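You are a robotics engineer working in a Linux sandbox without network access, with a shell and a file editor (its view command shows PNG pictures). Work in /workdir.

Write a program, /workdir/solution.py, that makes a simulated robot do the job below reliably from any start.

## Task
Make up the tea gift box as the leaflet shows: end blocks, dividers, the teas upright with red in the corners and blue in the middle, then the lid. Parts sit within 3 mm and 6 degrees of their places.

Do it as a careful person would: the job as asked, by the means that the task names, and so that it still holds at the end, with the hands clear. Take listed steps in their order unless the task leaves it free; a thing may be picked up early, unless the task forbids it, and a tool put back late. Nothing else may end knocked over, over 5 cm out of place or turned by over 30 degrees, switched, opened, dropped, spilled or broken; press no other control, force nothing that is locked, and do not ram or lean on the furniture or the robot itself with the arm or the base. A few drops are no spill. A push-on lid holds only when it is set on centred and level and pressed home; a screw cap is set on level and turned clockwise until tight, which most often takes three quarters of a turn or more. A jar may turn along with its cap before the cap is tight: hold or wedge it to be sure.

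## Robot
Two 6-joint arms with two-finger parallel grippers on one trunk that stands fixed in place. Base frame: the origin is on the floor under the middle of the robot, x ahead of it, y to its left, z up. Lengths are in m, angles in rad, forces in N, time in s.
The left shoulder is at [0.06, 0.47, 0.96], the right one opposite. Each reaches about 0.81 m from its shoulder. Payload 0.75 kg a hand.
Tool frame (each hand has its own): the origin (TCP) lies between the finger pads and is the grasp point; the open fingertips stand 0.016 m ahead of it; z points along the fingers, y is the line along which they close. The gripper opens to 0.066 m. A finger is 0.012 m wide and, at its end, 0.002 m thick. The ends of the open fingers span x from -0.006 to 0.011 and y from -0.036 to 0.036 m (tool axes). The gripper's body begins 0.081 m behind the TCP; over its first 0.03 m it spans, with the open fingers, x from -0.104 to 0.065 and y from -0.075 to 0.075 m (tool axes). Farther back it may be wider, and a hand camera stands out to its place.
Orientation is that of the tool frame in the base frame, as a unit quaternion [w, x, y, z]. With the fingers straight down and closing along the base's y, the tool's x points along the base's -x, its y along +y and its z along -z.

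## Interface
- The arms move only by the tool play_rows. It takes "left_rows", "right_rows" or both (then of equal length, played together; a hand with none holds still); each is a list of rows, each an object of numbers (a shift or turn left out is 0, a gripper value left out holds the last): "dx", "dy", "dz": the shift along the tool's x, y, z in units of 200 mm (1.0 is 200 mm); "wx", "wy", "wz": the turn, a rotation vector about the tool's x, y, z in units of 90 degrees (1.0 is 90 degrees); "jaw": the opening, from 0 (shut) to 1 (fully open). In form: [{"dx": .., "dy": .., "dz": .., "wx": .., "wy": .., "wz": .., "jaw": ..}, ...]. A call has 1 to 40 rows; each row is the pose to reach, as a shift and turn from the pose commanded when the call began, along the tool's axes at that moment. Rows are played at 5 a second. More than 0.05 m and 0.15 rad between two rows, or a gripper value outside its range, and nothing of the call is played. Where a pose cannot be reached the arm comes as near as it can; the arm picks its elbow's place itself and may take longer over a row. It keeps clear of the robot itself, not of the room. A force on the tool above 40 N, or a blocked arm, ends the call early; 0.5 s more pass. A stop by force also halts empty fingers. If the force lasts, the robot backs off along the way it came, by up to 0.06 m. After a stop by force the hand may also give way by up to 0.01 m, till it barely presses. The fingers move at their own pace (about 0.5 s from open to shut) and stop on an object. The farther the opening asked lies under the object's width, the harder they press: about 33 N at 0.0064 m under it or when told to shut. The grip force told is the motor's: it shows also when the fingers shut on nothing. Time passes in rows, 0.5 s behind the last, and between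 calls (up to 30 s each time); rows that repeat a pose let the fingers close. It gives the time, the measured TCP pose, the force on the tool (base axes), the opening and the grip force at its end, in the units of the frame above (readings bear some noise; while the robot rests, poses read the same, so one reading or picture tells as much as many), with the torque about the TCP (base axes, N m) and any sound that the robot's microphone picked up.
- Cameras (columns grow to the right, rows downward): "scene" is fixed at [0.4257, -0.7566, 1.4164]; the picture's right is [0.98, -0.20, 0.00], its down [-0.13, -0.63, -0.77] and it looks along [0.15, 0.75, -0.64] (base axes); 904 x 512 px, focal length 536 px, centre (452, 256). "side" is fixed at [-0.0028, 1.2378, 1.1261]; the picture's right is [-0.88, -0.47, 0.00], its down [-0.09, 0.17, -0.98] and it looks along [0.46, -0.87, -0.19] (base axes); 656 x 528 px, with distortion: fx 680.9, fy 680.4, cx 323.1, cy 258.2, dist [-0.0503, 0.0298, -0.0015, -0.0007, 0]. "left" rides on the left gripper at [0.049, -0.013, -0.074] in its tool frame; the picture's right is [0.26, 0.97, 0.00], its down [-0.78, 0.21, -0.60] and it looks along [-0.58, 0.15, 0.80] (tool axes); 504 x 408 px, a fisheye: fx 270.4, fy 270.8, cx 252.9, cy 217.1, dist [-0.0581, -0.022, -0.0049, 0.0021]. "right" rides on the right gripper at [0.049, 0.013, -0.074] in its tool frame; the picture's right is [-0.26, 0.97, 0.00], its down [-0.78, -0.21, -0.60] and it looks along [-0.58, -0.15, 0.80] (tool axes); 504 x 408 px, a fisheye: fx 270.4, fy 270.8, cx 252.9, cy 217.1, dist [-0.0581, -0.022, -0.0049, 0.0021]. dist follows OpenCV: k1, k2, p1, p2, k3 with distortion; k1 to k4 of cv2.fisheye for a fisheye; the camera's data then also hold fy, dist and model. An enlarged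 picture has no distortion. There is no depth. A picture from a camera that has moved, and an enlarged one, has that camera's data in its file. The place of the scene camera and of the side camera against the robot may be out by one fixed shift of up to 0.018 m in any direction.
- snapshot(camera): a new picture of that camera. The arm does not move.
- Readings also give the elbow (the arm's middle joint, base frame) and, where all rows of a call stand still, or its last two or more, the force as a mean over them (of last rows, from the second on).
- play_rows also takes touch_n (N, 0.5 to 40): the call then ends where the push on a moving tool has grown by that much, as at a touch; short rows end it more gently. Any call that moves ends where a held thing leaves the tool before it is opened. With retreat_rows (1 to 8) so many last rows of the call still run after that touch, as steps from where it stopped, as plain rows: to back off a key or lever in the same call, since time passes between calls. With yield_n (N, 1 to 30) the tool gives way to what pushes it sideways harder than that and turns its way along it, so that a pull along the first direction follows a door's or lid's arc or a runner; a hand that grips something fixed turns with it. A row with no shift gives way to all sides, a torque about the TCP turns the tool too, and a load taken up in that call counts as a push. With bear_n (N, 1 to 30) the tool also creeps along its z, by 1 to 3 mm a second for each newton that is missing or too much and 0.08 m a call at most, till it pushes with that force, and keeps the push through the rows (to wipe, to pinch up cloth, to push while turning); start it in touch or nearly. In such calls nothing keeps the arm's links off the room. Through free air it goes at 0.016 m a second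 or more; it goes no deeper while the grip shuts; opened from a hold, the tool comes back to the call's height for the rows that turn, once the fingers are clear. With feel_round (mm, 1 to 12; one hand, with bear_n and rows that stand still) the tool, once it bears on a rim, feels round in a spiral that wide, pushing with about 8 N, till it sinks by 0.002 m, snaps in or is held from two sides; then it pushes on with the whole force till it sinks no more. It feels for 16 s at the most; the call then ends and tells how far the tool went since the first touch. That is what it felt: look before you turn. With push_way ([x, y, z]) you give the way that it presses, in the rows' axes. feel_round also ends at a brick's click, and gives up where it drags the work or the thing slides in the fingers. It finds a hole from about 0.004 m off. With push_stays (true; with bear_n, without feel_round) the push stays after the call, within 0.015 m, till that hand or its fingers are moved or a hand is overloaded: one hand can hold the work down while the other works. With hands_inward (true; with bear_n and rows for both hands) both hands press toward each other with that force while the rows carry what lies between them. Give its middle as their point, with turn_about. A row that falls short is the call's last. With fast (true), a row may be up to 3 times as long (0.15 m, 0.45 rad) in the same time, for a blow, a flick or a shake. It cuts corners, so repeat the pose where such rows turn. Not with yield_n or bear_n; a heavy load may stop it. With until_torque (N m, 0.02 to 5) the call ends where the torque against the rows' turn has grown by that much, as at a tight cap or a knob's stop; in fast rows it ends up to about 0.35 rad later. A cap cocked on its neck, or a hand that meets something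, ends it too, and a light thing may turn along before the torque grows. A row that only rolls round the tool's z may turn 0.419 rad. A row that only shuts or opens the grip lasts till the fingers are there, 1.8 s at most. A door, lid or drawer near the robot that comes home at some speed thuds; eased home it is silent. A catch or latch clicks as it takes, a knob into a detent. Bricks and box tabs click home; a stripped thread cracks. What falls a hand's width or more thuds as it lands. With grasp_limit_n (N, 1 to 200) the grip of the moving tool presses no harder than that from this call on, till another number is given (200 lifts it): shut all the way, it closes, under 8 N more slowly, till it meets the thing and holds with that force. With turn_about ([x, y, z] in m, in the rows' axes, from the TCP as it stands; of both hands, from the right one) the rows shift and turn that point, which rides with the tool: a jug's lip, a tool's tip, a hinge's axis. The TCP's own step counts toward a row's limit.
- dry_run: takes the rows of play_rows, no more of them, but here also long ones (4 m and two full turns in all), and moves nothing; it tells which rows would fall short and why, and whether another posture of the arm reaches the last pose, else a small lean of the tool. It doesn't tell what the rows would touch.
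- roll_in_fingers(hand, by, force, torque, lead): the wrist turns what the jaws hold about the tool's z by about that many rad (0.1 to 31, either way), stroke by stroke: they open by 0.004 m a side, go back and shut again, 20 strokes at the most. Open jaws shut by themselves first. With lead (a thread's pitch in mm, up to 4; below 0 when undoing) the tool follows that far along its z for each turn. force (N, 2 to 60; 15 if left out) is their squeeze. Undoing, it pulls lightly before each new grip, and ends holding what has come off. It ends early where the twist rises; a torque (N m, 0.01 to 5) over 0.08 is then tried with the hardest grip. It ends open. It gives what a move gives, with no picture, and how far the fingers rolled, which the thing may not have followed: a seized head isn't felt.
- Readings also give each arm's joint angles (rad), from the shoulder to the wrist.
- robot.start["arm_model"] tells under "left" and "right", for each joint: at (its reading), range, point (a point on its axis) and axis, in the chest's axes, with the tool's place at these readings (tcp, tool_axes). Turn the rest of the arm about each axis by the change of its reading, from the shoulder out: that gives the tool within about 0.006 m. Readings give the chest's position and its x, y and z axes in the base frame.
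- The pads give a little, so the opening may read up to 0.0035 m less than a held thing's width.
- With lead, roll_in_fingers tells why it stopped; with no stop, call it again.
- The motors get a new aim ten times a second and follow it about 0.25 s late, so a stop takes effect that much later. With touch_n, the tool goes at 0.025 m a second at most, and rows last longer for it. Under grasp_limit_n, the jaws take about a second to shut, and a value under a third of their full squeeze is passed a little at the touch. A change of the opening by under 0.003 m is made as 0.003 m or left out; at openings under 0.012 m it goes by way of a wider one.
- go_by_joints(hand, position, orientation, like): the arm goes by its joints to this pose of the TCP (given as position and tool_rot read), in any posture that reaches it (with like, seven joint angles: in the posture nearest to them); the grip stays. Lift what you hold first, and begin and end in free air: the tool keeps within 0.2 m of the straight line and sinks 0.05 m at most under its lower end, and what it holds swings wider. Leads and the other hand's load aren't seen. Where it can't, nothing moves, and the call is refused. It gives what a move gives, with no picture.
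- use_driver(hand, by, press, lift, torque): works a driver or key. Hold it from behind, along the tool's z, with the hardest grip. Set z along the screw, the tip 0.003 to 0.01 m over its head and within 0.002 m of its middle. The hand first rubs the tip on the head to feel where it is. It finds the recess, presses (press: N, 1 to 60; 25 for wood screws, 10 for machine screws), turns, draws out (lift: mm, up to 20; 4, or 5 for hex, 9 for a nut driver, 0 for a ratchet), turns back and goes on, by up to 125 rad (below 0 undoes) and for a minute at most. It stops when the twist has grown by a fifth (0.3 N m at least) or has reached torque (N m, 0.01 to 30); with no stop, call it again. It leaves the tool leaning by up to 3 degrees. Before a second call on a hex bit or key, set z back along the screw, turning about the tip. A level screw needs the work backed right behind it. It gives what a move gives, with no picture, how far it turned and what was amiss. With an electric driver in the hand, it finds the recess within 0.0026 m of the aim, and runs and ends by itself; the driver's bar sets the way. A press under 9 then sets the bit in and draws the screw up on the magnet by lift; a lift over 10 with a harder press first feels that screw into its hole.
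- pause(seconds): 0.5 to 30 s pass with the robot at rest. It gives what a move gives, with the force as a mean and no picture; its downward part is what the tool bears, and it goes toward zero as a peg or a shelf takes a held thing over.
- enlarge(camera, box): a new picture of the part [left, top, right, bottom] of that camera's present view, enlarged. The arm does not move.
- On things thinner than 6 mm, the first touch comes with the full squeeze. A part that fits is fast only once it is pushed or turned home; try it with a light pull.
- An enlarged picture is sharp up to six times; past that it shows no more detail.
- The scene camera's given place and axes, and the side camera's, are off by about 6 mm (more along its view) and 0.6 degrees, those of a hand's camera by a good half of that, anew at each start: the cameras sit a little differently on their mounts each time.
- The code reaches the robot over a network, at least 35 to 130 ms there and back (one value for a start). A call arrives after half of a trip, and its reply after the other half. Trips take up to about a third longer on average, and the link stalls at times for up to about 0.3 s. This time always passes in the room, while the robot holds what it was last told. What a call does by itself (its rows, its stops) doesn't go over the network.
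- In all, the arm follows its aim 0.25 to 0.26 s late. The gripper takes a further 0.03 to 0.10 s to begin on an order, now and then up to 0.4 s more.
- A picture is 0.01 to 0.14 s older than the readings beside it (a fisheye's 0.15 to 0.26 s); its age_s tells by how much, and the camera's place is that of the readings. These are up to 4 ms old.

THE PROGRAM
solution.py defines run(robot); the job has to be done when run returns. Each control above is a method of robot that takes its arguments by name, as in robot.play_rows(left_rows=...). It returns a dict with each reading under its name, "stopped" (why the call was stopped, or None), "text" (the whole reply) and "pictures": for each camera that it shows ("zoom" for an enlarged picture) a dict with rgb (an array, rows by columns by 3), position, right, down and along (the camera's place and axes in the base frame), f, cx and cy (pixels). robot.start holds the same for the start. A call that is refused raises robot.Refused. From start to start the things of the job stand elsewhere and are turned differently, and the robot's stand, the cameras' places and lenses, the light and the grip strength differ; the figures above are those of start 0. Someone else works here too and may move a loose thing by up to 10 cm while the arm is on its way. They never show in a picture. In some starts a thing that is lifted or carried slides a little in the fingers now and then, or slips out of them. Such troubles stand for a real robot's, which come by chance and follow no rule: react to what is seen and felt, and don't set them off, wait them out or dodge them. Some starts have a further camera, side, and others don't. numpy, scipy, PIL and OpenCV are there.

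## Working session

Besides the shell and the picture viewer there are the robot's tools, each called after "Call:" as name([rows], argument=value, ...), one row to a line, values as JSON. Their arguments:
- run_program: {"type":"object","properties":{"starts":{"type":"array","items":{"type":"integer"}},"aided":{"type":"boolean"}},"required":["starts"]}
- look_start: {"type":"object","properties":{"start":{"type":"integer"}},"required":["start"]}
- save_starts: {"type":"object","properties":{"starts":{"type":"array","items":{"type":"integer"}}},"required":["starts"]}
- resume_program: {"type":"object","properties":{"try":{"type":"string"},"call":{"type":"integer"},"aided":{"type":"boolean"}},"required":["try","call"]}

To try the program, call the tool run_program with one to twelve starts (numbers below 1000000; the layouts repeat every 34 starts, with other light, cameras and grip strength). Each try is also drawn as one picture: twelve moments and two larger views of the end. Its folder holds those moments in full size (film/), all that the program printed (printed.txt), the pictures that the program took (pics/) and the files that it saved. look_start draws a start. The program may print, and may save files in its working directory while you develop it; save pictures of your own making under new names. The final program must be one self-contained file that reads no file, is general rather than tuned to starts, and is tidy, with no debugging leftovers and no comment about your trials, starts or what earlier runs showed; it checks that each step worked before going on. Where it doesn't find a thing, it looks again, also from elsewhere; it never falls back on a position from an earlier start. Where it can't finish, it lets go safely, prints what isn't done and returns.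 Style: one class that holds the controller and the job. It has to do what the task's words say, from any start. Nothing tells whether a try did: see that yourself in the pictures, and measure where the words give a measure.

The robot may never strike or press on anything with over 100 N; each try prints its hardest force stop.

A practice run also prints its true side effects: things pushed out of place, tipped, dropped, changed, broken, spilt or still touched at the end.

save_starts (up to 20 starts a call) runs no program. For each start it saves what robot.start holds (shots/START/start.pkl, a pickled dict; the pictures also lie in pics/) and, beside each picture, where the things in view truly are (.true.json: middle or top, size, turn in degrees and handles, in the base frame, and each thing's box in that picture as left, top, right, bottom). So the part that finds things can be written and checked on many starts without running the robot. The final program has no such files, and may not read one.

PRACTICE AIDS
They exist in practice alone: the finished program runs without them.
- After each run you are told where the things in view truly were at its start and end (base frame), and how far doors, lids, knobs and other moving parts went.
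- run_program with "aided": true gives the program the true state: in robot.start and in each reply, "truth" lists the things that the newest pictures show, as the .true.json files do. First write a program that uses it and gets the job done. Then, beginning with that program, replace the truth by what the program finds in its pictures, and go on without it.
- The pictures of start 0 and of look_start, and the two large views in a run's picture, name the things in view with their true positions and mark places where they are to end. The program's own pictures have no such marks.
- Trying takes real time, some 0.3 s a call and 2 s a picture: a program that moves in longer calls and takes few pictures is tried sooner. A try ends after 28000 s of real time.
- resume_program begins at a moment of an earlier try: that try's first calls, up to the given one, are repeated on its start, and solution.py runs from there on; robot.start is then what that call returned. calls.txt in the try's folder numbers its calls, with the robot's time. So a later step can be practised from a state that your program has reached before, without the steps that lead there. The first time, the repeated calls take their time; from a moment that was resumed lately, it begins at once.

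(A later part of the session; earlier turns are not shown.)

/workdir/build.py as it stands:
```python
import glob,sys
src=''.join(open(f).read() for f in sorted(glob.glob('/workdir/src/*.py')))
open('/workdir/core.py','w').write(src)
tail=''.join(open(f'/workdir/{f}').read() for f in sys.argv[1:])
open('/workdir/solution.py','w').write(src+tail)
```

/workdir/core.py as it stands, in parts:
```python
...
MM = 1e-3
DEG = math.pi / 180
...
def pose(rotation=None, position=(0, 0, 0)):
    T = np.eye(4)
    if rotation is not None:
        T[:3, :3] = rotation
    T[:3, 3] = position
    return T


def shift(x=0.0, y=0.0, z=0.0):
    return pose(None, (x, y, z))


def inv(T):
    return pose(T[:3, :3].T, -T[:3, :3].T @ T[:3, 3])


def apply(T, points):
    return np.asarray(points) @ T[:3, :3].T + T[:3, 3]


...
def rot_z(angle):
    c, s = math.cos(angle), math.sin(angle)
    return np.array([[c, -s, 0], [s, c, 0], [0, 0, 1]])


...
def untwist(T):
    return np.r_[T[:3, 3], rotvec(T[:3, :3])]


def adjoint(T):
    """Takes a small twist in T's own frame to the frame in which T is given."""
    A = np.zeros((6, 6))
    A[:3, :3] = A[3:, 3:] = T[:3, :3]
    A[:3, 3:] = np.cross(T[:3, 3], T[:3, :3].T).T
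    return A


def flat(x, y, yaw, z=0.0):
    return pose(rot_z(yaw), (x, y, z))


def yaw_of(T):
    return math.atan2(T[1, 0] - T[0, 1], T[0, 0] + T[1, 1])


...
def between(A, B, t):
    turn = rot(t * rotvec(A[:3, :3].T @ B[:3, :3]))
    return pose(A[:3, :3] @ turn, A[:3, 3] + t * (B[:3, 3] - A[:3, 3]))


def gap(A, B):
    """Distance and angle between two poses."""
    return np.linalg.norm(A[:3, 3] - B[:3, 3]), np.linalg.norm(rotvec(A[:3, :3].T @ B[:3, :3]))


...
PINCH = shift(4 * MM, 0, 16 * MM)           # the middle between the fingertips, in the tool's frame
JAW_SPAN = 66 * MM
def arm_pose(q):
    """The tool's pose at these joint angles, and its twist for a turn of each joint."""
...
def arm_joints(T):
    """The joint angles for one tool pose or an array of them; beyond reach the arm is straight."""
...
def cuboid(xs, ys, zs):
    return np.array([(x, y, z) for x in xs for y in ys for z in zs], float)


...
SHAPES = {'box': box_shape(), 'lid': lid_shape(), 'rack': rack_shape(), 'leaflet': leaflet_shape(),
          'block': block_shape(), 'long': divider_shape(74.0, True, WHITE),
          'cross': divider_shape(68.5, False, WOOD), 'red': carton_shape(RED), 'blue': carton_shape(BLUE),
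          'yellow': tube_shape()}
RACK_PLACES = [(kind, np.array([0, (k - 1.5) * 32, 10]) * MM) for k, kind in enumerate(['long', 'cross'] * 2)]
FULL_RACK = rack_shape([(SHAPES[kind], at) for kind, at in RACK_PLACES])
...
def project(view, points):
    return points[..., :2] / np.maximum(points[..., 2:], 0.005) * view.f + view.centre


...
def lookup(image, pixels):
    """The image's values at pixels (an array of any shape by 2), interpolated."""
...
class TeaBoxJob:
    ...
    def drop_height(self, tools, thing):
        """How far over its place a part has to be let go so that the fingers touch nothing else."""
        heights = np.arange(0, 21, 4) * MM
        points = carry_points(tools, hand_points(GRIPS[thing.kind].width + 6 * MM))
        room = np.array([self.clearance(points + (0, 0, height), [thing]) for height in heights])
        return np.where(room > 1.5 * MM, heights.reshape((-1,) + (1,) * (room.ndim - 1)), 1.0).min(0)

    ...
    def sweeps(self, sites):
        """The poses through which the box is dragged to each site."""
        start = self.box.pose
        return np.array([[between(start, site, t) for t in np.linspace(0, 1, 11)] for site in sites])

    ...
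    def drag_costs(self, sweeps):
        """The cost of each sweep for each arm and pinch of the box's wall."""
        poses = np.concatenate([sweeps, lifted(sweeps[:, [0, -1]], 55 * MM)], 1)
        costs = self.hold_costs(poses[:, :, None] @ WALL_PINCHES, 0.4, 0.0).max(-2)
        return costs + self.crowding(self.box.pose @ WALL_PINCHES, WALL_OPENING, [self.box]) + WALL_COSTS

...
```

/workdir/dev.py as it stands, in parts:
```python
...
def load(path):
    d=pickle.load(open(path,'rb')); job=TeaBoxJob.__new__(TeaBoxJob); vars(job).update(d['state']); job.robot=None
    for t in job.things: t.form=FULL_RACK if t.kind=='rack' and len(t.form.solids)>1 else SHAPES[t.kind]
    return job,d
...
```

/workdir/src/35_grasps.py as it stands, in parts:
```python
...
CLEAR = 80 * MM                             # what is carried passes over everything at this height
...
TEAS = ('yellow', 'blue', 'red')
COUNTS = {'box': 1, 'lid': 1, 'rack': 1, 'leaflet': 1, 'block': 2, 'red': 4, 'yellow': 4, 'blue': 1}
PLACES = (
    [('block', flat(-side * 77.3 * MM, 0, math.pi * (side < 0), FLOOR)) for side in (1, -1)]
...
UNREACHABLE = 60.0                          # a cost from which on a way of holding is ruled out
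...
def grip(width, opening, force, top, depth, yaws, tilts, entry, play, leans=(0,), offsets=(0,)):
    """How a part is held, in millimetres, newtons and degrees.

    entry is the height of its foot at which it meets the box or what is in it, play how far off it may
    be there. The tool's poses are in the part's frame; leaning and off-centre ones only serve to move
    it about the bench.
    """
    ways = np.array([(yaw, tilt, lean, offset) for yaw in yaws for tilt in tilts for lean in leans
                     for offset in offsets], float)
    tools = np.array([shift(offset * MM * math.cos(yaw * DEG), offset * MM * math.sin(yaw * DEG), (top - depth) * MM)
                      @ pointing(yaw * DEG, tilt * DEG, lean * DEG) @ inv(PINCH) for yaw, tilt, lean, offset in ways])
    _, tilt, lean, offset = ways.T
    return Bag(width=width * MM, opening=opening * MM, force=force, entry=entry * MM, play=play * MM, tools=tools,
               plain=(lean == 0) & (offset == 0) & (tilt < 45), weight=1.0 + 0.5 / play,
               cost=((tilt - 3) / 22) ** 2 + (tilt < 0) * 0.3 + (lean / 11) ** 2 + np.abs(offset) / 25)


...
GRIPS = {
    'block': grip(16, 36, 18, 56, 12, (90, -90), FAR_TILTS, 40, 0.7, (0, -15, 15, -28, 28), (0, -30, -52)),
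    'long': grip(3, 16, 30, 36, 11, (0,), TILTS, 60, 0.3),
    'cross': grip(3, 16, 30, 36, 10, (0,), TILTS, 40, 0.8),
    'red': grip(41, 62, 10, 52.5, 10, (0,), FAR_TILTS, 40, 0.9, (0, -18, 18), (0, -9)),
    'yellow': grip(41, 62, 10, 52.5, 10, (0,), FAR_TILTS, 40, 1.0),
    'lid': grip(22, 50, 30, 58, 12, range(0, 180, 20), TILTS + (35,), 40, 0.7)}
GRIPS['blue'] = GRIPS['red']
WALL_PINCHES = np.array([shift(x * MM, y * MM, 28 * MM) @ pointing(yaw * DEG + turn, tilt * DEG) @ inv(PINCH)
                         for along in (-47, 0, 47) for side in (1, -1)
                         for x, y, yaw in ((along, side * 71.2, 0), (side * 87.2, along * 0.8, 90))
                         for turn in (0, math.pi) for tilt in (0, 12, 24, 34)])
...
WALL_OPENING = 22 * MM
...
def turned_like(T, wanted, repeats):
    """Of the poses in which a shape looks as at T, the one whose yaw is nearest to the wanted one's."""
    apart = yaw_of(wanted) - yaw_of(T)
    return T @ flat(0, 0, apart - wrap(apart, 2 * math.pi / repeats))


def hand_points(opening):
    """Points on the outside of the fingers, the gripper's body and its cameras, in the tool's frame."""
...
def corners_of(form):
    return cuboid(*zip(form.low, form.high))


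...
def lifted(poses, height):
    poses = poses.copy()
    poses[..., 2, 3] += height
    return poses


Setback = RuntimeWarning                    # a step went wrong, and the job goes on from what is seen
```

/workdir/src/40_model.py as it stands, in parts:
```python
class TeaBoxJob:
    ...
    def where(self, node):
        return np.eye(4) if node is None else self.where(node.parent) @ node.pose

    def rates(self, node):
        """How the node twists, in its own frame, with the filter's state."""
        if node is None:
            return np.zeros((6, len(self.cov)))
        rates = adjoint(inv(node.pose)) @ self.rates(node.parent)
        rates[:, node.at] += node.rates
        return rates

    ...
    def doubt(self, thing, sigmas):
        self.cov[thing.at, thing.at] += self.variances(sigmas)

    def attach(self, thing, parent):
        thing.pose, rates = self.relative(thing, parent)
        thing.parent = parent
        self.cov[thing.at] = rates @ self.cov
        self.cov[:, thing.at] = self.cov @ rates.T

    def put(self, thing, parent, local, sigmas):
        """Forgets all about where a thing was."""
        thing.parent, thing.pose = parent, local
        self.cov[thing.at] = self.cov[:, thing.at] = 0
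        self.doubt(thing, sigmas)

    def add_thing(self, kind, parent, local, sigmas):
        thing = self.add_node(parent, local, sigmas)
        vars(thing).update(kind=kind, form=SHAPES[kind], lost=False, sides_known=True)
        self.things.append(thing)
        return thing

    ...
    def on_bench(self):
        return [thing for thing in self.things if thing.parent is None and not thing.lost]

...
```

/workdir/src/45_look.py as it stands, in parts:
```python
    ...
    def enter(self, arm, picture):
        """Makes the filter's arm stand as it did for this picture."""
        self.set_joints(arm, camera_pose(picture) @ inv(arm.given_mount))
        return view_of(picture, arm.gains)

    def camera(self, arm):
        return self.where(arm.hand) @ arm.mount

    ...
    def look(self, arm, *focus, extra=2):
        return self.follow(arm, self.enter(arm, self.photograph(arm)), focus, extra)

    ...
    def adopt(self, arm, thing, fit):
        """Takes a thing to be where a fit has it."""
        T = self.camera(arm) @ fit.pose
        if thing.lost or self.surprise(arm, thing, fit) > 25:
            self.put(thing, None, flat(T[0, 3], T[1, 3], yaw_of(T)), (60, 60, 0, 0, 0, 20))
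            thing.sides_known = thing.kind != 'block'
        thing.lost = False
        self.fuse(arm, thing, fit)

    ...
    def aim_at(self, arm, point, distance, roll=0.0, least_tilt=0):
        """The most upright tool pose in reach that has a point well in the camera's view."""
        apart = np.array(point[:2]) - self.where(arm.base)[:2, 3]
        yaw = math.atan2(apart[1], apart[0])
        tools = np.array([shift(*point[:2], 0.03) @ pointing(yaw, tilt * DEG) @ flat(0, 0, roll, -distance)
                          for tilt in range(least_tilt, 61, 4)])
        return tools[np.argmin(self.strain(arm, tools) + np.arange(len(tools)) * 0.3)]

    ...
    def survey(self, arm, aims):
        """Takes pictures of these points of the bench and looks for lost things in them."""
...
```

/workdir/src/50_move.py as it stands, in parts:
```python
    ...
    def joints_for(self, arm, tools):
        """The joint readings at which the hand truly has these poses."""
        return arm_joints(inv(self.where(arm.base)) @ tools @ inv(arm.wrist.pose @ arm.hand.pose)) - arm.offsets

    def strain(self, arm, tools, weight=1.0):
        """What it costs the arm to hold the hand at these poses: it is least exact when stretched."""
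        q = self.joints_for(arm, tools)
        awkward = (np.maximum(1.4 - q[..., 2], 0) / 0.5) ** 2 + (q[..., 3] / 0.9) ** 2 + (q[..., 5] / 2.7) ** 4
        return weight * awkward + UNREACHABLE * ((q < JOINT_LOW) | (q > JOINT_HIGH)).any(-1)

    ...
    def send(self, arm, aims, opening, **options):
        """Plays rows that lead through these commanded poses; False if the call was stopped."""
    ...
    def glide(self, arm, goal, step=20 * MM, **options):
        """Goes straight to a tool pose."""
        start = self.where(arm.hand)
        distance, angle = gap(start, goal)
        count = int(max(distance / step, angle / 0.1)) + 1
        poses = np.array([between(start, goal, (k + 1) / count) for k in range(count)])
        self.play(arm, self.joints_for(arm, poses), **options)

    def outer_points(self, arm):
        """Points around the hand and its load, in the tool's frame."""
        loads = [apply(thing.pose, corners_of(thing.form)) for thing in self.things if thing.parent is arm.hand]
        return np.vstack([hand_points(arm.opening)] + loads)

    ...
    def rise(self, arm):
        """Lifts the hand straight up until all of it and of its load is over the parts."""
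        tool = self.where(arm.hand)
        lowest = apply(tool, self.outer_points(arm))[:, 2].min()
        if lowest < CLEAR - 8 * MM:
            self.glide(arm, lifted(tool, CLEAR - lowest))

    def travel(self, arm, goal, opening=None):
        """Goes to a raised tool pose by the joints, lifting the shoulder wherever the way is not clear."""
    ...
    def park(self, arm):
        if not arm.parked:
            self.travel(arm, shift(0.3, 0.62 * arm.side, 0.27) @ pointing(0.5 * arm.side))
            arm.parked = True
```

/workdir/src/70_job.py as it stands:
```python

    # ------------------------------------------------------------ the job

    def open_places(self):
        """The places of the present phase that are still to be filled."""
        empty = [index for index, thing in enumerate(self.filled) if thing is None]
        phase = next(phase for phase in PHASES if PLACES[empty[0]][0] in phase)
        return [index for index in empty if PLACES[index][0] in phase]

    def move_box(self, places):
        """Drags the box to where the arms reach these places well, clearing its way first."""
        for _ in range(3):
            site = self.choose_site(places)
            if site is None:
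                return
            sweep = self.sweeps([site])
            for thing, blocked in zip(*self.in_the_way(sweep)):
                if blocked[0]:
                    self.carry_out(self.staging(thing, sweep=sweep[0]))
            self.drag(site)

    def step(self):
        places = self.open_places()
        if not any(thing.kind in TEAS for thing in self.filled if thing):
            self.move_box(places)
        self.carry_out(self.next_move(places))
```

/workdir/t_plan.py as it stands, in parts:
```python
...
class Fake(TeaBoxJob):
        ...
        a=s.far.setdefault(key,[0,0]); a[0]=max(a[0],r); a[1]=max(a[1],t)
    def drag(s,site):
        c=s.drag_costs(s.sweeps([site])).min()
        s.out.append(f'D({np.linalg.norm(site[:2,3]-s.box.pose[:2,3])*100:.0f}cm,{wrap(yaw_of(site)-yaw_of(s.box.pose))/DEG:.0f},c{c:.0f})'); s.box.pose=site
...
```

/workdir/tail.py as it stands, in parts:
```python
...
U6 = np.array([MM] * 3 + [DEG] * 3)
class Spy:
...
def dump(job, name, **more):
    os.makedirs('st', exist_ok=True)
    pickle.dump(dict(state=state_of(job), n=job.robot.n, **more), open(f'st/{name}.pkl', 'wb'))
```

```bash
cat /tmp/p0 /tmp/p1 | cut -c1-250
```

```text
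0 45s x0=0.38 D(4cm,-33,c0) Sbl13 blL2 Sbl14 blR6 loL1 loL1 D(5cm,-7,c0) crL0 crL1 Sre4 Sye4 D(17cm,156,c1) blR4 reR8 liL2 | bl56/42 lo54/14 cr54/7 te57/42 li54/28
1 38s x0=0.26 blR3 D(7cm,107,c1) blR2 D(15cm,81,c0) loL0 loL0 crL0 crL1 D(14cm,-94,c0) Sye4 D(9cm,28,c0) blR1 liL3 | bl56/28 lo52/7 cr55/7 te54/28 li54/28
2 36s x0=0.28 D(17cm,54,c0) blR3 Sye4 D(8cm,-106,c0) blR1 loL0 loL2 crL0 crL1 Sbl13 blL1 liL0 | bl56/28 lo54/14 cr53/14 te56/35 li51/14
3 41s x0=0.32 Sye6 D(10cm,3,c0) blR2 D(6cm,-81,c0) Sbl19 blR4 loL0 loL0 crL0 crL0 Sye4 D(16cm,4,c1) blR2 liL3 | bl56/28 lo51/7 cr52/7 te58/35 li53/35
4 31s x0=0.28 blR2 blR2 loL0 loL1 crL0 crL2 D(5cm,5,c0) blR2 liL1 | bl55/28 lo53/14 cr55/14 te56/28 li53/21
5 46s x0=0.32 blL1 D(12cm,-76,c0) Sbl30 Sye4 D(9cm,109,c0) D(7cm,-2,c0) blR2 loL1 loL2 D(8cm,-23,c0) crL0 crL0 D(5cm,43,c0) D(8cm,-22,c0) blR4 reR9 liL2 | bl54/21 lo53/21 cr52/7 te57/35 li54/28
6 31s x0=0.26 D(10cm,28,c0) blR1 blR2 D(13cm,-8,c0) loL2 loL3 D(9cm,-40,c0) crL2 crL3 Sre4 D(22cm,25,c0) blR1 liL2 | bl55/21 lo54/28 cr55/28 te56/14 li53/28
7 28s x0=0.27 D(4cm,65,c0) blR0 blR3 D(6cm,-36,c0) loL2 loL2 D(2cm,-81,c0) crL1 crL1 blR2 liL1 | bl52/7 lo53/28 cr52/21 te56/28 li53/21
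8 32s x0=0.28 D(8cm,10,c1) blR4 Sbl7 blR2 D(8cm,-10,c0) loL3 loL4 D(2cm,-42,c0) D(4cm,-39,c0) crL1 crL2 Sye4 D(8cm,-9,c0) blR3 liL2 | bl55/35 lo55/28 cr55/21 te57/28 li52/28
9 31s x0=0.28 D(10cm,56,c0) blR0 blL2 D(15cm,62,c0) loL0 loL0 crL0 crL1 D(18cm,-78,c1) blR2 liL4 | bl54/21 lo50/7 cr54/0 te53/21 li57/28
10 31s x0=0.32 Sbl4 D(23cm,16,c1) blR2 D(7cm,-99,c0) blR2 Sye4 D(33cm,106,c2) loL2 loL4 D(5cm,-32,c0) crL1 crL1 Sre4 Sye4 D(15cm,-78,c0) blR3 Sre8 liL3 | bl54/28 lo55/28 cr53/21 te57/28 li53/28
11 33s x0=0.25 D(3cm,-61,c0) blR5 Sbl5 blL1 loL0 loL0 crL0 crL0 Sre4 Sre4 D(15cm,-45,c0) blR1 liL1 | bl55/35 lo50/7 cr52/0 te56/35 li53/14
12 39s x0=0.33 Sbl6 D(15cm,-57,c1) blR3 D(9cm,-31,c1) blR2 Sye5 D(18cm,43,c1) loL1 loL2 D(0cm,27,c0) crL1 crL2 Sre4 D(8cm,-4,c0) blR3 reR9 liL2 | bl53/28 lo53/21 cr55/21 te57/35 li55/21
13 25s x0=0.28 D(4cm,-32,c0) blL4 blR5 loL0 loL0 crL0 crL0 Sye4 Sye4 D(17cm,18,c0) blR3 liL1 | bl56/42 lo48/0 cr50/0 te55/28 li53/21
14 37s x0=0.27 Sre4 Sre4 D(22cm,-3,c0) blR0 blR3 D(7cm,-40,c0) loL1 loL1 D(12cm,50,c0) crL0 crL1 D(18cm,-88,c0) blR2 liL1 | bl52/28 lo52/14 cr54/7 te55/28 li52/21
15 36s x0=0.33 Sye4 D(11cm,-28,c0) blR3 Sbl6 blR2 loL2 loL4 Sye6 D(11cm,40,c0) crL0 crL1 D(11cm,71,c0) blR4 liL1 | bl57/28 lo55/28 cr53/14 te56/35 li52/21
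17 38s x0=0.28 D(3cm,-124,c0) blR1 D(2cm,-75,c0) blR2 D(4cm,-95,c0) loL1 loL1 D(1cm,-81,c0) crL1 crL1 D(8cm,-23,c0) blR1 liL2 | bl54/21 lo52/14 cr53/14 te53/21 li53/28
18 40s x0=0.28 D(4cm,17,c0) blL1 D(16cm,130,c1) blR3 D(11cm,-0,c0) loL0 loL0 crL0 crL1 Sye4 D(14cm,62,c0) FAIL | bl56/21 lo52/7 cr53/7 te54/28
19 40s x0=0.27 D(1cm,28,c1) blR4 D(12cm,-15,c1) blL1 D(3cm,-91,c0) loL1 loL1 crL1 crL3 Sye4 Sye4 Sye4 D(25cm,-77,c0) blR1 liL1 | bl57/35 lo53/14 cr57/14 te53/28 li52/21
20 16s x0=0.28 blR0 blR0 loR1 loR2 crR1 crR3 blR1 liL6 | bl50/7 lo45/14 cr44/21 te51/21 li58/35
21 40s x0=0.27 D(7cm,-121,c0) blR4 Sbl10 blL2 loL0 loL0 crL0 crL1 Sre4 D(10cm,-71,c0) Sye10 blR2 liL1 | bl55/35 lo50/7 cr54/0 te54/28 li52/14
22 28s x0=0.29 D(2cm,1,c0) blR6 blL7 loL0 loL0 crL0 crL0 Sre4 Sre4 D(19cm,-5,c0) blR1 liL2 | bl58/42 lo49/0 cr49/0 te55/21 li54/21
23 38s x0=0.32 blR3 D(6cm,51,c0) D(5cm,133,c1) Sbl18 blR2 loL1 loL1 D(8cm,-20,c0) crL0 crL0 Sye4 D(19cm,-6,c0) blR4 Sre14 liL2 | bl54/28 lo52/14 cr51/0 te56/28 li53/35
24 34s x0=0.26 D(6cm,-40,c0) blL1 blL4 D(12cm,39,c0) loL0 loL0 crL0 crL0 D(11cm,-9,c0) blR3 liL0 | bl52/35 lo50/0 cr50/0 te56/35 li49/7
25 39s x0=0.28 D(11cm,91,c0) blL5 Sye4 D(2cm,79,c0) blR3 loL0 loL0 crL0 crL0 D(2cm,-5,c0) blR5 reR9 liL0 | bl54/35 lo50/0 cr51/0 te58/42 li49/7
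26 32s x0=0.28 D(4cm,102,c0) blR3 blR6 loL0 loL0 crL0 crL0 Sre4 D(12cm,-25,c0) blR2 liL1 | bl57/42 lo50/0 cr51/0 te56/35 li52/21
27 34s x0=0.27 D(7cm,-37,c0) blL2 Sbl12 D(3cm,96,c0) blL0 loL0 loL1 crL1 crL3 Sye4 Sye4 D(25cm,-23,c0) blR4 Sre8 liL1 | bl48/28 lo51/14 cr58/0 te56/28 li54/21
28 40s x0=0.29 Sbl4 D(16cm,-11,c0) blR1 Sbl16 blL3 D(19cm,14,c1) loL0 loL0 crL0 crL0 D(8cm,19,c0) blR5 Sre6 Sre7 liL0 | bl56/21 lo51/7 cr51/7 te57/42 li51/14
29 25s x0=0.27 blR1 Sbl11 blL0 loL0 loL0 crL0 crL2 D(9cm,-15,c0) blR4 reR9 liL2 | bl54/21 lo51/14 cr56/7 te57/42 li55/21
30 28s x0=0.29 blR1 blL5 D(6cm,-89,c0) loL0 loL1 crL0 crL1 D(11cm,-99,c0) blR5 liL2 | bl52/35 lo53/7 cr53/7 te56/28 li53/28
31 35s x0=0.32 Sye4 D(12cm,-22,c1) blR1 Sbl18 blL3 D(14cm,29,c1) loL1 loL2 crL1 crL3 Sre4 D(12cm,-38,c0) blR2 liL2 | bl55/28 lo54/21 cr55/21 te57/42 li54/28
32 33s x0=0.36 D(10cm,14,c1) blR4 Sbl9 blR0 D(10cm,-62,c0) loL1 loL2 crL1 crL3 D(10cm,-81,c1) blR2 liL5 | bl55/28 lo53/21 cr57/21 te56/28 li56/35
33 33s x0=0.28 D(14cm,76,c0) blR3 D(2cm,-56,c0) Sbl11 blR2 loL0 loL0 crL0 crL1 blR5 Sre5 liL0 | bl55/28 lo52/7 cr55/7 te58/42 li49/14
```

```bash
cd /workdir; cat > src/60_handle.py <<'EOF'

    # ------------------------------------------------------------ handling the parts

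    def set_jaws(self, arm, opening, **options):
        self.send(arm, [arm.command], opening, **options)

    def hover(self, arm, tool, opening=None, extra=0.0):
        """Clears the other arm away and travels to a pose straight over this one."""
        for other in self.arms:
            if other is not arm:
                self.park(other)
        points = self.outer_points(arm) if opening is None else hand_points(opening)
        self.travel(arm, lifted(tool, CLEAR + extra - apply(tool, points)[:, 2].min()), opening)

    def home_in(self, arm, goal, points, tolerance, tries=4, **options):
        """Goes to a tool pose until these points of the tool are within tolerances along the goal's axes."""
        for _ in range(tries):
            off = apply(self.where(arm.hand), points) - apply(goal, points)
            if (np.abs(off @ tolerance[0]) < tolerance[1]).all():
                return True
            self.glide(arm, goal, **options)
        return False

    def need(self, arm, thing, *others):
        """Looks at a thing that has to be in view."""
        for _ in range(2):
            if thing in self.look(arm, thing, *others):
                return
        raise Setback(f'the {thing.kind} is not seen where it should be')

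    def close_on(self, arm, thing, grasp, opening, width, force):
        """Brings the fingers round a thing by sight and shuts them."""
        planned = self.where(thing)
        self.hover(arm, planned @ grasp, opening)
        self.need(arm, thing, *([thing.parent] if thing.parent else []))
        if np.any(np.array(gap(planned, self.where(thing))) > (25 * MM, 15 * DEG)):
            raise Setback(f'the {thing.kind} has moved')
        self.glide(arm, lifted(self.where(thing) @ grasp, 19 * MM))
        self.need(arm, thing)
        goal, tips = self.where(thing) @ grasp, PINCH[None, :3, 3]
        axes = rot_z(math.atan2(goal[1, 1], goal[0, 1]))
        self.home_in(arm, lifted(goal, 18 * MM), tips, (axes, np.array([2, 3, 5]) * MM))
        self.home_in(arm, goal, tips, (axes, np.array([1.5, 3, 2.5]) * MM))
        self.set_jaws(arm, 0.0, grasp_limit_n=force)
        if not width - 5 * MM < arm.opening < width + 3 * MM:
            self.set_jaws(arm, opening)
            raise Setback(f'the fingers did not shut on the {thing.kind}')

    def pick(self, arm, thing, grasp):
        grip = GRIPS[thing.kind]
        self.close_on(arm, thing, grasp, grip.opening, grip.width, grip.force)
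        self.attach(thing, arm.hand)
        self.doubt(thing, (1.5, 1.5, 1.5, 2, 2, 3))
        self.rise(arm)
        self.need(arm, thing)

    def let_go(self, arm, thing, parent, opening):
        """Opens the fingers and draws them straight up."""
        self.set_jaws(arm, opening)
        self.attach(thing, parent)
        T = thing.pose
        self.glide(arm, lifted(self.where(arm.hand), 25 * MM))
        return T

    def set_down(self, arm, thing, target):
        self.hover(arm, target @ inv(thing.pose))
        self.look(arm, thing, extra=3)
        self.glide(arm, lifted(target, 12 * MM) @ inv(thing.pose))
        self.need(arm, thing)
        self.glide(arm, lifted(target, -0.5 * MM) @ inv(thing.pose), step=6 * MM, free=False)
        T = self.let_go(arm, thing, None, GRIPS[thing.kind].opening)
        self.put(thing, None, flat(T[0, 3], T[1, 3], yaw_of(T)), (4, 4, 0, 0, 0, 4))
        self.look(arm, thing)

    def drag(self, site):
        """Pinches a wall of the box and draws it over the bench."""
        costs = self.drag_costs(self.sweeps([site]))[0]
        side, pinch = np.unravel_index(costs.argmin(), costs.shape)
        arm, box = self.arms[side], self.box
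        if costs.min() >= UNREACHABLE:
            raise Setback('the box is out of reach')
        self.close_on(arm, box, WALL_PINCHES[pinch], WALL_OPENING, 3 * MM, 14)
        start, held = box.pose, inv(box.pose) @ self.where(arm.hand)
        distance, angle = gap(start, site)
        count = int(max(distance / (14 * MM), angle / 0.08)) + 4
        eased = (1 - np.cos(np.linspace(0, math.pi, count + 1)[1:])) / 2
        try:
            tools = np.array([between(start, site, t) @ held for t in eased])
            self.play(arm, self.joints_for(arm, lifted(tools, 1 * MM)), free=False)
        finally:
            T = self.where(arm.hand) @ inv(held)
            self.put(box, None, flat(T[0, 3], T[1, 3], yaw_of(T)), (6, 6, 0, 0, 0, 5))
            self.set_jaws(arm, WALL_OPENING)
        self.rise(arm)
        self.need(arm, box)

    def seat_of(self, kind, target):
        """Where a part is to sit, in the box's frame: the dividers follow the blocks' grooves."""
        if kind in ('block', 'lid'):
            return target
        far, near = (block.pose[:3, 3] for block in self.filled[1::-1])
        grid = flat(*(far + near)[:2] / 2, math.atan2(far[1] - near[1], far[0] - near[0]))
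        return (between(np.eye(4), grid, 0.6) if kind in TEAS else grid) @ target

    def foot_heights(self, thing):
        return apply(inv(self.where(self.box)) @ self.where(thing), corners_of(thing.form)[::2])[:, 2]

    def insert(self, arm, thing, index, target):
        """Brings a held part over its place by sight, tries it in, and lowers it."""
        grip, kind = GRIPS[thing.kind], thing.kind
        guides = [self.box] + (self.filled[:2] if kind == 'long' else [])
        aside = shift(7 * MM) if kind == 'block' else np.eye(4)

        def tool(height, aside=aside):
            seat = self.seat_of(kind, target) @ aside
            return self.where(self.box) @ lifted(seat, height - seat[2, 3]) @ inv(thing.pose)

        self.hover(arm, tool(0.0))
        self.need(arm, self.box, thing, *guides[1:])
        self.glide(arm, tool(grip.entry + 7 * MM))
        for attempt in range(12):
            self.need(arm, thing, *guides)
            goal = tool(grip.entry + 4 * MM)
            axes = (goal @ thing.pose)[:3, :3]
            self.home_in(arm, goal, apply(thing.pose, corners_of(thing.form)[::2]), (axes, grip.play), 5)
            self.glide(arm, tool(grip.entry - 7 * MM), step=4 * MM, free=False)
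            self.need(arm, thing, *guides)
            if self.foot_heights(thing).max() < grip.entry - 3 * MM:
                break
            self.glide(arm, tool(grip.entry + 6 * MM))
        else:
            raise Setback(f'the {kind} does not go in')
        rest = target[2, 3]
        if kind == 'block':
            self.glide(arm, tool(rest + 3 * MM), step=10 * MM)
            self.need(arm, thing, *guides)
            self.glide(arm, tool(rest + 2 * MM, shift(-1.5 * MM)), step=3 * MM, free=False)
            aside = shift(-1.0 * MM)
        drop = self.drop_height(tool(rest, aside)[None], thing)[0] if kind in TEAS else -1 * MM
        self.glide(arm, tool(rest + min(drop, 20 * MM), aside), step=8 * MM, free=False)
        self.let_go(arm, thing, self.box, grip.width + (7 if kind in TEAS else 13) * MM)
        seat = turned_like(self.seat_of(kind, target), thing.pose, thing.form.repeats)
        self.put(thing, self.box, seat, (1.2, 1.2, 1.0, 0.7, 0.7, 1.2))
        self.filled[index] = thing
        self.look(arm, self.box, thing)

    def carry_out(self, move):
        if move.cost >= UNREACHABLE:
            raise Setback(f'no way is found to move the {move.thing.kind}')
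        move.thing.pose = move.thing.pose @ move.turn
        self.pick(move.arm, move.thing, move.grasp)
        if move.place is None:
            self.set_down(move.arm, move.thing, move.target)
        else:
            self.insert(move.arm, move.thing, move.place, move.target)
EOF
python - <<'EOF'
s=open('/workdir/src/60_handle.py').read()
s=s.replace("        move.thing.pose = move.thing.pose @ move.turn\n","        self.turn_frame(move.thing, move.turn)\n")
open('/workdir/src/60_handle.py','w').write(s)
s=open('/workdir/src/40_model.py').read()
s=s.replace('''    def put(self''','''    def turn_frame(self, thing, turn):
        """Turns a thing's own frame about its axis."""
        thing.pose, rates = thing.pose @ turn, adjoint(inv(turn))
        self.cov[thing.at] = rates @ self.cov[thing.at]
        self.cov[:, thing.at] = self.cov[:, thing.at] @ rates.T

    def put(self''')
open('/workdir/src/40_model.py','w').write(s)
s=open('/workdir/src/35_grasps.py').read()
s=s.replace("entry=entry * MM, play=play * MM,","entry=entry * MM, play=np.array(play) * MM,").replace("0.5 / play","0.5 / min(play)")
s=s.replace("FAR_TILTS, 40, 0.7,","FAR_TILTS, 40, (3, 0.9, 3),").replace("60, 0.3)","60, (1.2, 0.4, 2.5))").replace("TILTS, 40, 0.8)","TILTS, 40, (1.2, 1.2, 3))")
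s=s.replace("40, 0.9, (0, -18","40, (1.1, 1.1, 3), (0, -18").replace("40, 1.0)","40, (1.1, 1.1, 3))").replace("40, 0.7)}","40, (0.9, 0.9, 2.5))}")
open('/workdir/src/35_grasps.py','w').write(s)
s=open('/workdir/src/45_look.py').read()
s+='''
    def inspect(self, thing):
        """Looks closely at a block or at the rack to learn which way round it stands."""
        for roll in (0.0, 0.7, -0.7):
            ways = [(arm, self.aim_at(arm, thing.pose[:2, 3], distance, roll)) for arm in self.arms
                    for distance in (0.11 + thing.form.radius * 0.4, 0.2)]
            arm, tool = min(ways, key=lambda way: self.strain(*way) + 20 * gap(way[1], thing.pose)[0])
            self.hover(arm, tool, JAW_SPAN, apply(tool, hand_points(JAW_SPAN))[:, 2].min() - CLEAR)
            view = self.enter(arm, self.photograph(arm))
            if thing not in self.follow(arm, view, [thing]):
                continue
            evidence = self.side_evidence(arm, view, thing)
            if abs(evidence) > 1:
                self.turn_frame(thing, flat(0, 0, math.pi * (evidence < 0)))
                thing.sides_known = True
                return
        raise Setback(f'it is not seen which way round the {thing.kind} stands')

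    def side_evidence(self, arm, view, thing):
        """Over 1 if a block's grooves or the rack's long dividers are where they are taken to be."""
        back, marks = inv(self.camera(arm)), []
        for turn in (0, math.pi):
            T = back @ thing.pose @ flat(0, 0, turn)
            if thing.kind == 'block':
                spots = cuboid((4.2, 5.8), (-23.5, 23.5), (56,)) * MM
            else:
                spots = cuboid((-23.5, 23.5), (-48, 16), (46,)) * MM
            along = np.array([0, 1, 0] if thing.kind == 'block' else [1, 0, 0]) * 6.5 * MM
            notch, *rim = (lookup(view.levels, project(view, apply(T, spots + k * along))) for k in (0, -1, 1))
            marks.append(np.abs(notch - np.mean(rim, 0)).mean() + 0.1)
        return math.log(marks[0] / marks[1], 1.7)

    def split_rack(self):
        """From here on the dividers are things of their own."""
        self.rack.form = SHAPES['rack']
        for kind, at in RACK_PLACES:
            self.add_thing(kind, self.rack, shift(*at), (2, 0.4, 0.5, 1.5, 0.3, 0.4))
'''
s=s.replace("thing.sides_known = thing.kind != 'block'","thing.sides_known = thing.kind != 'block' and thing.form is not FULL_RACK")
open('/workdir/src/45_look.py','w').write(s)
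s=open('/workdir/src/70_job.py').read()
s=s.replace('''    def step(self):
''','''    def take_stock(self):
        """Finds whatever is not known, and learns which way round the blocks and the rack stand."""
        for turn in range(3):
            for arm in self.arms:
                if arm.gains is None or any(thing.lost for thing in self.things):
                    self.survey(arm, SURVEYS[arm.name] + (0.05 * turn * (-1) ** turn, 0.04 * turn * arm.side))
        for thing in self.things:
            if thing.lost:
                raise Setback(f'a {thing.kind} is not found')
            if not thing.sides_known:
                self.inspect(thing)
        if self.bench is None:
            corners = np.vstack([apply(thing.pose, corners_of(thing.form)) for thing in self.on_bench()])
            self.bench = np.array([corners.min(0), corners.max(0)])[:, :2]
            self.split_rack()

    def step(self):
        self.take_stock()
''')
open('/workdir/src/70_job.py','w').write(s)
s=open('/workdir/src/35_grasps.py').read()
s=s.replace("PLACES = (","""SURVEYS = {'left': np.array([(0.42, 0.10), (0.62, 0.10), (0.63, 0.38), (0.40, 0.36)]),
           'right': np.array([(0.48, 0.03), (0.42, -0.14), (0.64, -0.12), (0.65, -0.42), (0.40, -0.40)])}
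PLACES = (""",1)
open('/workdir/src/35_grasps.py','w').write(s)
EOF
sed -i 's/^    def drag(s,site):/    def take_stock(s): pass\n    def drag(s,site):/' t_plan.py
cat > tail_dev.py <<'EOF'


CFG = json.load(open('/workdir/cfg.json')) if (json := __import__('json')) else None


class Dev(TeaBoxJob):
    def say(s, *a):
        print(f"#{s.robot.n} t={s.reply['time']:.0f}", *a, flush=True)

    def photograph(s, arm):
        p = super().photograph(arm)
        dump(s, f'look{s.robot.n:04d}', picture=p, arm=arm.name)
        return p

    def check(s, arm, view, thing):
        s.fits = []
        r = super().check(arm, view, thing)
        f = s.fits[-1]
        s.robot.notes.append(f"{thing.kind[:3]}{ {True: '', False: '!NO', None: '?'}[r]}" + (f"({f.support:.2f},{f.cover:.1f},{f.share:.0f}){'*' * (len(s.fits) - 1)}" if f else ''))
        s.fits = []
        return r

    def fit_thing(s, *a, **k):
        f = super().fit_thing(*a, **k)
        getattr(s, 'fits', []).append(f)
        return f

    def follow(s, arm, *a, **k):
        s.robot.notes = []
        r = super().follow(arm, *a, **k)
        s.say('   look', arm.name[0], ' '.join(s.robot.notes), s.held_text(arm))
        return r

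    def held_text(s, arm):
        for t in s.things:
            if t.parent is arm.hand:
                seat = getattr(s, 'seat', None)
                base = s.where(s.box) @ s.seat_of(t.kind, seat) if seat is not None else np.eye(4)
                return f'| in hand {untwist(inv(s.grasp @ PINCH) @ inv(t.pose) @ PINCH) / U6}' + (f' seat {untwist(inv(base) @ s.where(t)) / U6}' if seat is not None else '')
        return ''

    def play(s, arm, path, opening=None, free=True):
        q0, lag = arm.q.copy(), arm.lag.copy()
        try:
            super().play(arm, path, opening, free)
        finally:
            s.robot.moves.append(dict(n=s.robot.n, arm=arm.name, q0=q0, path=path, q=arm.q.copy(), cmd=arm_joints(arm.command), lag=lag, free=free))
            off = arm_pose(arm.q)[0] @ PINCH
            off = (off[:3, 3] - (arm_pose(path[-1])[0] @ PINCH)[:3, 3]) / MM
            s.say('   move', arm.name[0], len(path), '' if free else 'contact', 'miss', off, 'dq', (arm.q - path[-1]) * 1e3, 'F', s.reply[arm.name + '_ft_force'], s.reply.get('sound') or '')

    def set_jaws(s, arm, opening, **k):
        super().set_jaws(arm, opening, **k)
        s.say('   jaws', arm.name[0], f'{opening * 1e3:.0f} -> {arm.opening * 1e3:.1f}', s.reply[arm.name + '_grip_force'])

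    def carry_out(s, m):
        if m.cost < 1e3:
            s.say('MOVE', m.thing.kind, m.arm.name, 'place', m.place, f'cost {m.cost:.1f} tilt {math.acos(-m.grasp[2, 2]) / DEG:.0f}', s.where(m.thing)[:2, 3])
            s.grasp, s.seat = m.grasp, m.target if m.place is not None else None
        super().carry_out(m)
        s.say('DONE', m.thing.kind, untwist(inv(m.target) @ m.thing.pose) / U6)

    def drag(s, site):
        s.say('DRAG', s.box.pose[:2, 3], yaw_of(s.box.pose) / DEG, '->', site[:2, 3], yaw_of(site) / DEG)
        super().drag(site)
        s.say('DRAGGED', untwist(inv(site) @ s.box.pose) / U6)

    def side_evidence(s, arm, view, thing):
        e = super().side_evidence(arm, view, thing)
        s.say('SIDE', thing.kind, thing.pose[:2, 3], f'{yaw_of(thing.pose) / DEG:.0f} evidence {e:.1f}')
        return e

    def step(s):
        dump(s, f'step{s.robot.n:04d}')
        s.say('STEP', sum(t is not None for t in s.filled))
        super().step()


def run(robot):
    spy = Spy(robot)
    spy.moves, spy.notes = [], []
    if CFG.get('resume'):
        d = pickle.load(open('/workdir/runs/' + CFG['resume'], 'rb'))
        job = Dev.__new__(Dev)
        vars(job).update(d['state'])
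        job.robot, spy.n = spy, d['n']
        for t in job.things:
            t.form = FULL_RACK if t.kind == 'rack' and len(t.form.solids) > 1 else SHAPES[t.kind]
    else:
        job = Dev(spy)
    try:
        troubles = 0
        while sum(t is not None for t in job.filled) < CFG['upto']:
            try:
                job.step()
            except Setback as e:
                job.say('SETBACK', e)
                troubles += 1
                if troubles > CFG.get('troubles', 0) or any(t.parent is a.hand for t in job.things for a in job.arms):
                    break
    except Exception:
        traceback.print_exc(file=__import__('sys').stdout)
    finally:
        dump(job, 'end')
        pickle.dump(dict(log=spy.log, moves=spy.moves), open('log.pkl', 'wb'))
EOF
echo '{"upto":4,"troubles":1}' > cfg.json; python build.py tail.py tail_dev.py; python -c "import solution"; python t_plan.py '[4]'
```

```text
4 29s x0=0.28 blR2 blR2 loL0 loL1 crL0 crL2 D(5cm,5,c0) blR2 liL1 | bl55/28 lo53/14 cr55/14 te56/28 li53/21
```

Call:
run_program(starts=[4,7])

```text
start 4: the program ran to its end; ended at 145 s after 104 calls; force stops 0; side effects: tea end is still touched; picture: runs/013_start4/film.png
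truly, at the start (base frame, m): tea gift box middle [0.401, 0.038, 0.76], turned 159.0 degrees; grooved end block middle [0.581, -0.11, 0.768], turned 85.0 degrees; grooved end block middle [0.572, -0.171, 0.768], turned -97.0 degrees; long divider middle [0.295, 0.313, 0.768], turned -91.0 degrees; cross divider middle [0.327, 0.312, 0.768], turned -91.0 degrees; long divider middle [0.359, 0.311, 0.768], turned -91.0 degrees; cross divider middle [0.391, 0.31, 0.768], turned -91.0 degrees; little tea carton middle [0.458, -0.268, 0.766], turned -108.0 degrees; tea tube middle [0.458, -0.162, 0.766], turned 173.0 degrees; little tea carton middle [0.554, -0.29, 0.766], turned 110.0 degrees; tea tube middle [0.398, -0.373, 0.766], turned -111.0 degrees; little tea carton middle [0.505, -0.372, 0.766], turned 97.0 degrees; tea tube middle [0.575, -0.383, 0.766], turned -93.0 degrees; little tea carton middle [0.372, -0.126, 0.766], turned 38.0 degrees; tea tube middle [0.647, -0.336, 0.766], turned -80.0 degrees; little tea carton middle [0.336, -0.458, 0.766], turned -162.0 degrees
truly, at the end (base frame, m): tea gift box middle [0.408, 0.043, 0.76], turned 164.0 degrees; grooved end block middle [0.334, 0.066, 0.772], turned 164.0 degrees; grooved end block middle [0.474, 0.029, 0.806], turned -16.0 degrees; long divider middle [0.295, 0.313, 0.768], turned -91.0 degrees; cross divider middle [0.327, 0.312, 0.768], turned -91.0 degrees; long divider middle [0.359, 0.311, 0.768], turned -91.0 degrees; cross divider middle [0.391, 0.31, 0.768], turned -91.0 degrees; little tea carton middle [0.458, -0.268, 0.766], turned -108.0 degrees; tea tube middle [0.458, -0.162, 0.766], turned 173.0 degrees; little tea carton middle [0.554, -0.29, 0.766], turned 110.0 degrees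; tea tube middle [0.398, -0.373, 0.766], turned -111.0 degrees; little tea carton middle [0.505, -0.372, 0.766], turned 97.0 degrees; tea tube middle [0.575, -0.383, 0.766], turned -93.0 degrees; little tea carton middle [0.372, -0.126, 0.766], turned 38.0 degrees; tea tube middle [0.647, -0.336, 0.766], turned -80.0 degrees; little tea carton middle [0.336, -0.458, 0.766], turned -162.0 degrees
2] seat [ 9.37 -0.39 42.24 -0.19  0.07 -0.17]
#88 t=132    move r 4 contact miss [0.65 2.44 5.3 ] dq [  2.06   0.94 -18.74  -1.89  12.06   3.33] F [-14.1, -16.5, 4.7] 
#89 t=132    look r blo(0.91,1.0,6) box(0.92,1.0,2) lid(0.97,0.7,2) rac? lon? cro? cro? | in hand [ 0.54 -0.52  6.64 -0.42 10.29  0.16] seat [ 7.69  0.6  35.46 -2.88  0.46 -1.79]
#90 t=133    move r 1  miss [ 1.38 -0.15  0.27] dq [ -2.01   7.82 -16.37   0.49   8.86  -0.49] F [-17.3, -19.0, 0.0] 
#91 t=133    look r blo(0.89,1.0,7) box(0.85,1.0,2) lid(0.97,0.8,3) rac? lon? cro? cro? | in hand [ 1.13 -0.19  5.31  0.12 11.03  0.21] seat [ 5.86 -2.2  41.22 -0.83 -0.36 -0.18]
#92 t=134    move r 1  miss [1.3  0.89 1.24] dq [ -1.78  15.38 -34.42   3.    19.46   3.36] F [-10.3, -10.5, 0.8] 
#93 t=135    move r 1  miss [1.36 0.42 1.29] dq [ -0.58  15.9  -36.33  -2.56  22.53   1.32] F [-1.7, -1.8, -6.1] 
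#94 t=137    move r 4 contact miss [2.52 1.89 7.95] dq [ -1.2    1.57 -27.74   0.03  15.05   5.04] F [19.2, 21.8, 0.4] 
#95 t=137    look r blo(0.95,1.0,7) box(0.87,1.0,2) lid(0.95,0.8,3) rac? lon? cro? cro? | in hand [ 1.44 -0.16  4.66  0.07 11.53  0.21] seat [ 5.81 -3.15 37.24 -1.07  0.29 -0.39]
#96 t=138    move r 1  miss [1.68 0.38 1.41] dq [ -0.71   3.37 -10.74  -2.67   2.4    0.18] F [-16.9, -18.5, 0.0] 
#97 t=138    look r blo(0.97,1.0,7) box(0.84,1.0,2) lid(0.97,0.8,3) rac? lon? cro? cro? | in hand [ 1.81 -0.08  3.81  0.13 11.95  0.21] seat [ 7.41 -1.93 43.04 -0.68  0.29 -0.23]
#98 t=139    move r 1  miss [0.5  1.41 0.73] dq [  0.84  15.08 -32.25  -0.34  15.76   4.44] F [-8.7, -9.0, 0.7] 
#99 t=140    move r 1  miss [0.38 0.72 0.37] dq [  0.49   4.98 -10.86  -0.6    4.01  -4.47] F [20.7, 22.8, -3.5] 
#100 t=142    move r 1  miss [0.46 0.96 0.53] dq [  0.59   7.84 -17.09  -0.53   7.31  -2.38] F [13.3, 16.2, -4.4] 
#101 t=142    move r 1  miss [0.17 1.07 0.72] dq [  1.06   6.4  -14.84  -0.58   6.47  -2.  ] F [1.8, 2.5, -6.1] 
#102 t=144    move r 1  miss [0.25 1.   0.1 ] dq [ 0.41  5.04 -9.91  0.96  2.39  2.34] F [15.9, 17.7, -5.4] 
#103 t=145    move r 3 contact miss [1.37 1.88 7.17] dq [  0.77  -5.71 -10.65  -1.43   4.19   1.44] F [16.5, 18.9, -2.6] 
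#104 t=145    look r blo(0.97,1.0,7) box(0.85,1.0,2) lid(0.96,0.8,3) rac? lon? cro? cro? | in hand [ 1.81 -0.07  3.81  0.09 12.3   0.18] seat [ 8.9  -2.4  36.35 -1.03  0.32 -0.49]
#104 t=145    move r 1  miss [-1.94  1.84 -5.74] dq [  4.03 -57.67 137.36   2.85 -99.13   0.19] F [16.5, 18.9, -2.6] 
#104 t=145 SETBACK a pose is beyond the right arm

start 7: the program ran to its end; ended at 264 s after 187 calls; force stops 0; side effects: none; picture: runs/013_start7/film.png
truly, at the start (base frame, m): tea gift box middle [0.429, -0.055, 0.76], turned -98.0 degrees; grooved end block middle [0.574, -0.189, 0.768], turned -83.0 degrees; grooved end block middle [0.463, -0.274, 0.768], turned -103.0 degrees; long divider middle [0.306, 0.206, 0.768], turned -98.0 degrees; cross divider middle [0.337, 0.202, 0.768], turned -98.0 degrees; long divider middle [0.369, 0.197, 0.768], turned -98.0 degrees; cross divider middle [0.401, 0.193, 0.768], turned -98.0 degrees; little tea carton middle [0.323, -0.397, 0.766], turned 7.0 degrees; tea tube middle [0.47, -0.344, 0.766], turned -61.0 degrees; little tea carton middle [0.627, -0.385, 0.766], turned -24.0 degrees; tea tube middle [0.511, -0.495, 0.766], turned 42.0 degrees; little tea carton middle [0.633, -0.482, 0.766], turned 149.0 degrees; tea tube middle [0.609, -0.102, 0.766], turned 57.0 degrees; little tea carton middle [0.411, -0.465, 0.766], turned 8.0 degrees; tea tube middle [0.303, -0.485, 0.766], turned 121.0 degrees; little tea carton middle [0.319, -0.253, 0.766], turned -93.0 degrees
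truly, at the end (base frame, m): tea gift box middle [0.384, -0.02, 0.76], turned 98.0 degrees; grooved end block middle [0.396, -0.096, 0.772], turned -82.0 degrees; grooved end block middle [0.375, 0.057, 0.772], turned 98.0 degrees; long divider middle [0.409, -0.018, 0.762], turned -82.0 degrees; cross divider middle [0.337, 0.202, 0.768], turned -98.0 degrees; long divider middle [0.362, -0.023, 0.762], turned -82.0 degrees; cross divider middle [0.4, 0.193, 0.768], turned -98.0 degrees; little tea carton middle [0.323, -0.397, 0.766], turned 7.0 degrees; tea tube middle [0.47, -0.344, 0.766], turned -61.0 degrees; little tea carton middle [0.627, -0.385, 0.766], turned -24.0 degrees; tea tube middle [0.511, -0.495, 0.766], turned 42.0 degrees; little tea carton middle [0.633, -0.482, 0.766], turned 149.0 degrees; tea tube middle [0.609, -0.102, 0.766], turned 57.0 degrees; little tea carton middle [0.411, -0.465, 0.766], turned 8.0 degrees; tea tube middle [0.303, -0.485, 0.766], turned 121.0 degrees; little tea carton middle [0.319, -0.253, 0.766], turned -93.0 degrees
3) red? yel? red? red? red? yel? yel? blu? | in hand [-1.79  0.18  1.62 -0.1  -1.03  0.11] seat [-2.37  1.14 56.95  0.06  0.18  0.15]
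#170 t=248    move l 1  miss [ 0.01  0.99 -0.65] dq [ 1.02 -2.68  7.57 -0.77 -5.73 -1.6 ] F [-5.5, 7.2, -2.6] 
#171 t=249    move l 1  miss [0.77 0.44 0.15] dq [ 1.56 -1.58  3.08 -1.02 -3.96  1.53] F [-9.3, 11.7, -0.1] 
#172 t=250    move l 1  miss [1.22 0.64 0.84] dq [ 1.72 -2.03  1.18  1.68 -1.57 -0.07] F [-10.6, 12.2, 0.7] 
#173 t=251    move l 1  miss [ 0.74 -0.57  1.03] dq [-0.39  0.09 -3.52  2.73  0.54 -3.1 ] F [-10.8, 13.2, 1.2] 
#174 t=252    move l 1  miss [ 0.67 -0.6   0.92] dq [-0.45  0.19 -3.29  2.51  0.24 -2.91] F [1.9, -2.8, -1.1] 
#175 t=253    move l 3 contact miss [ 1.53 -2.06  6.39] dq [ 0.64 -8.91 -2.5  -3.43 -2.   -0.05] F [2.6, -2.9, 8.5] 
#176 t=253    look l lon(0.89,1.0,3) box(0.91,1.0,5) blo? blo(0.98,0.9,5) lon(0.97,1.0,6) yel(1.00,1.0,3) red? yel? red? red? red? yel? yel? blu? | in hand [-1.79  0.15  1.69 -0.16 -0.86  0.06] seat [ 1.68  1.48 55.46  0.39 -0.99  0.1 ]
#177 t=254    move l 1  miss [-0.25  0.37 -1.29] dq [ 0.11  1.79  0.68 -0.15 -0.02  0.29] F [-0.5, 0.9, -6.0] 
#178 t=254    look l lon(0.88,1.0,3) box(0.91,1.0,5) blo? blo(0.99,0.9,5) lon(0.99,1.0,6) yel(1.00,1.0,3) red? yel? red? red? red? yel? yel? blu? | in hand [-1.84  0.2   1.76 -0.11 -0.83  0.07] seat [-0.79  0.85 60.41  0.03  0.02  0.14]
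#179 t=256    move l 1  miss [ 1.21 -0.77  2.38] dq [ 0.11 -4.03  0.78  1.48 -5.2  -4.08] F [-8.6, 10.7, 1.7] 
#180 t=257    move l 1  miss [ 0.59 -0.15  0.96] dq [ 0.54 -1.   -1.09  0.24  0.01 -0.58] F [-0.1, -0.3, 2.4] 
#181 t=258    move l 1  miss [-0.47  0.81 -1.66] dq [-1.18  0.52  3.82  4.7  -2.1  -3.5 ] F [-1.9, 2.6, 3.1] 
#182 t=259    move l 3 contact miss [-0.45  0.52 -0.42] dq [-1.2   2.57 -5.26  5.7   8.87 -3.58] F [-0.6, -0.4, 4.3] 
#183 t=259    look l lon(0.82,1.0,3) box(0.88,1.0,5) blo? blo(0.98,0.9,3) lon(0.98,1.0,6) yel(1.00,1.0,3) red? yel? red? red? red? yel? yel? blu? | in hand [-1.77  0.22  1.82 -0.07 -0.79  0.07] seat [-0.31  0.43 49.17  0.09  0.33 -0.25]
#184 t=262    move l 7 contact miss [ 0.54 -0.96  3.73] dq [-1.33 -3.94 -6.13  5.92  7.91 -6.49] F [-0.3, 0.7, 9.5] 
#185 t=263    jaws l 16 -> 15.7 0.1
#186 t=264    move l 2  miss [-0.22  0.8  -1.68] dq [ 0.52  2.88 -0.49  0.57  2.09  1.35] F [0.8, 0.4, -7.6] 
#187 t=264    look l box(0.84,1.0,3) lon(0.87,1.0,7) blo?(1.00,1.0,0) lon(0.92,1.0,5) blo(0.97,0.9,3) 
#187 t=264 DONE long [-1.    0.72  0.34  0.39 -0.84  0.01]
```

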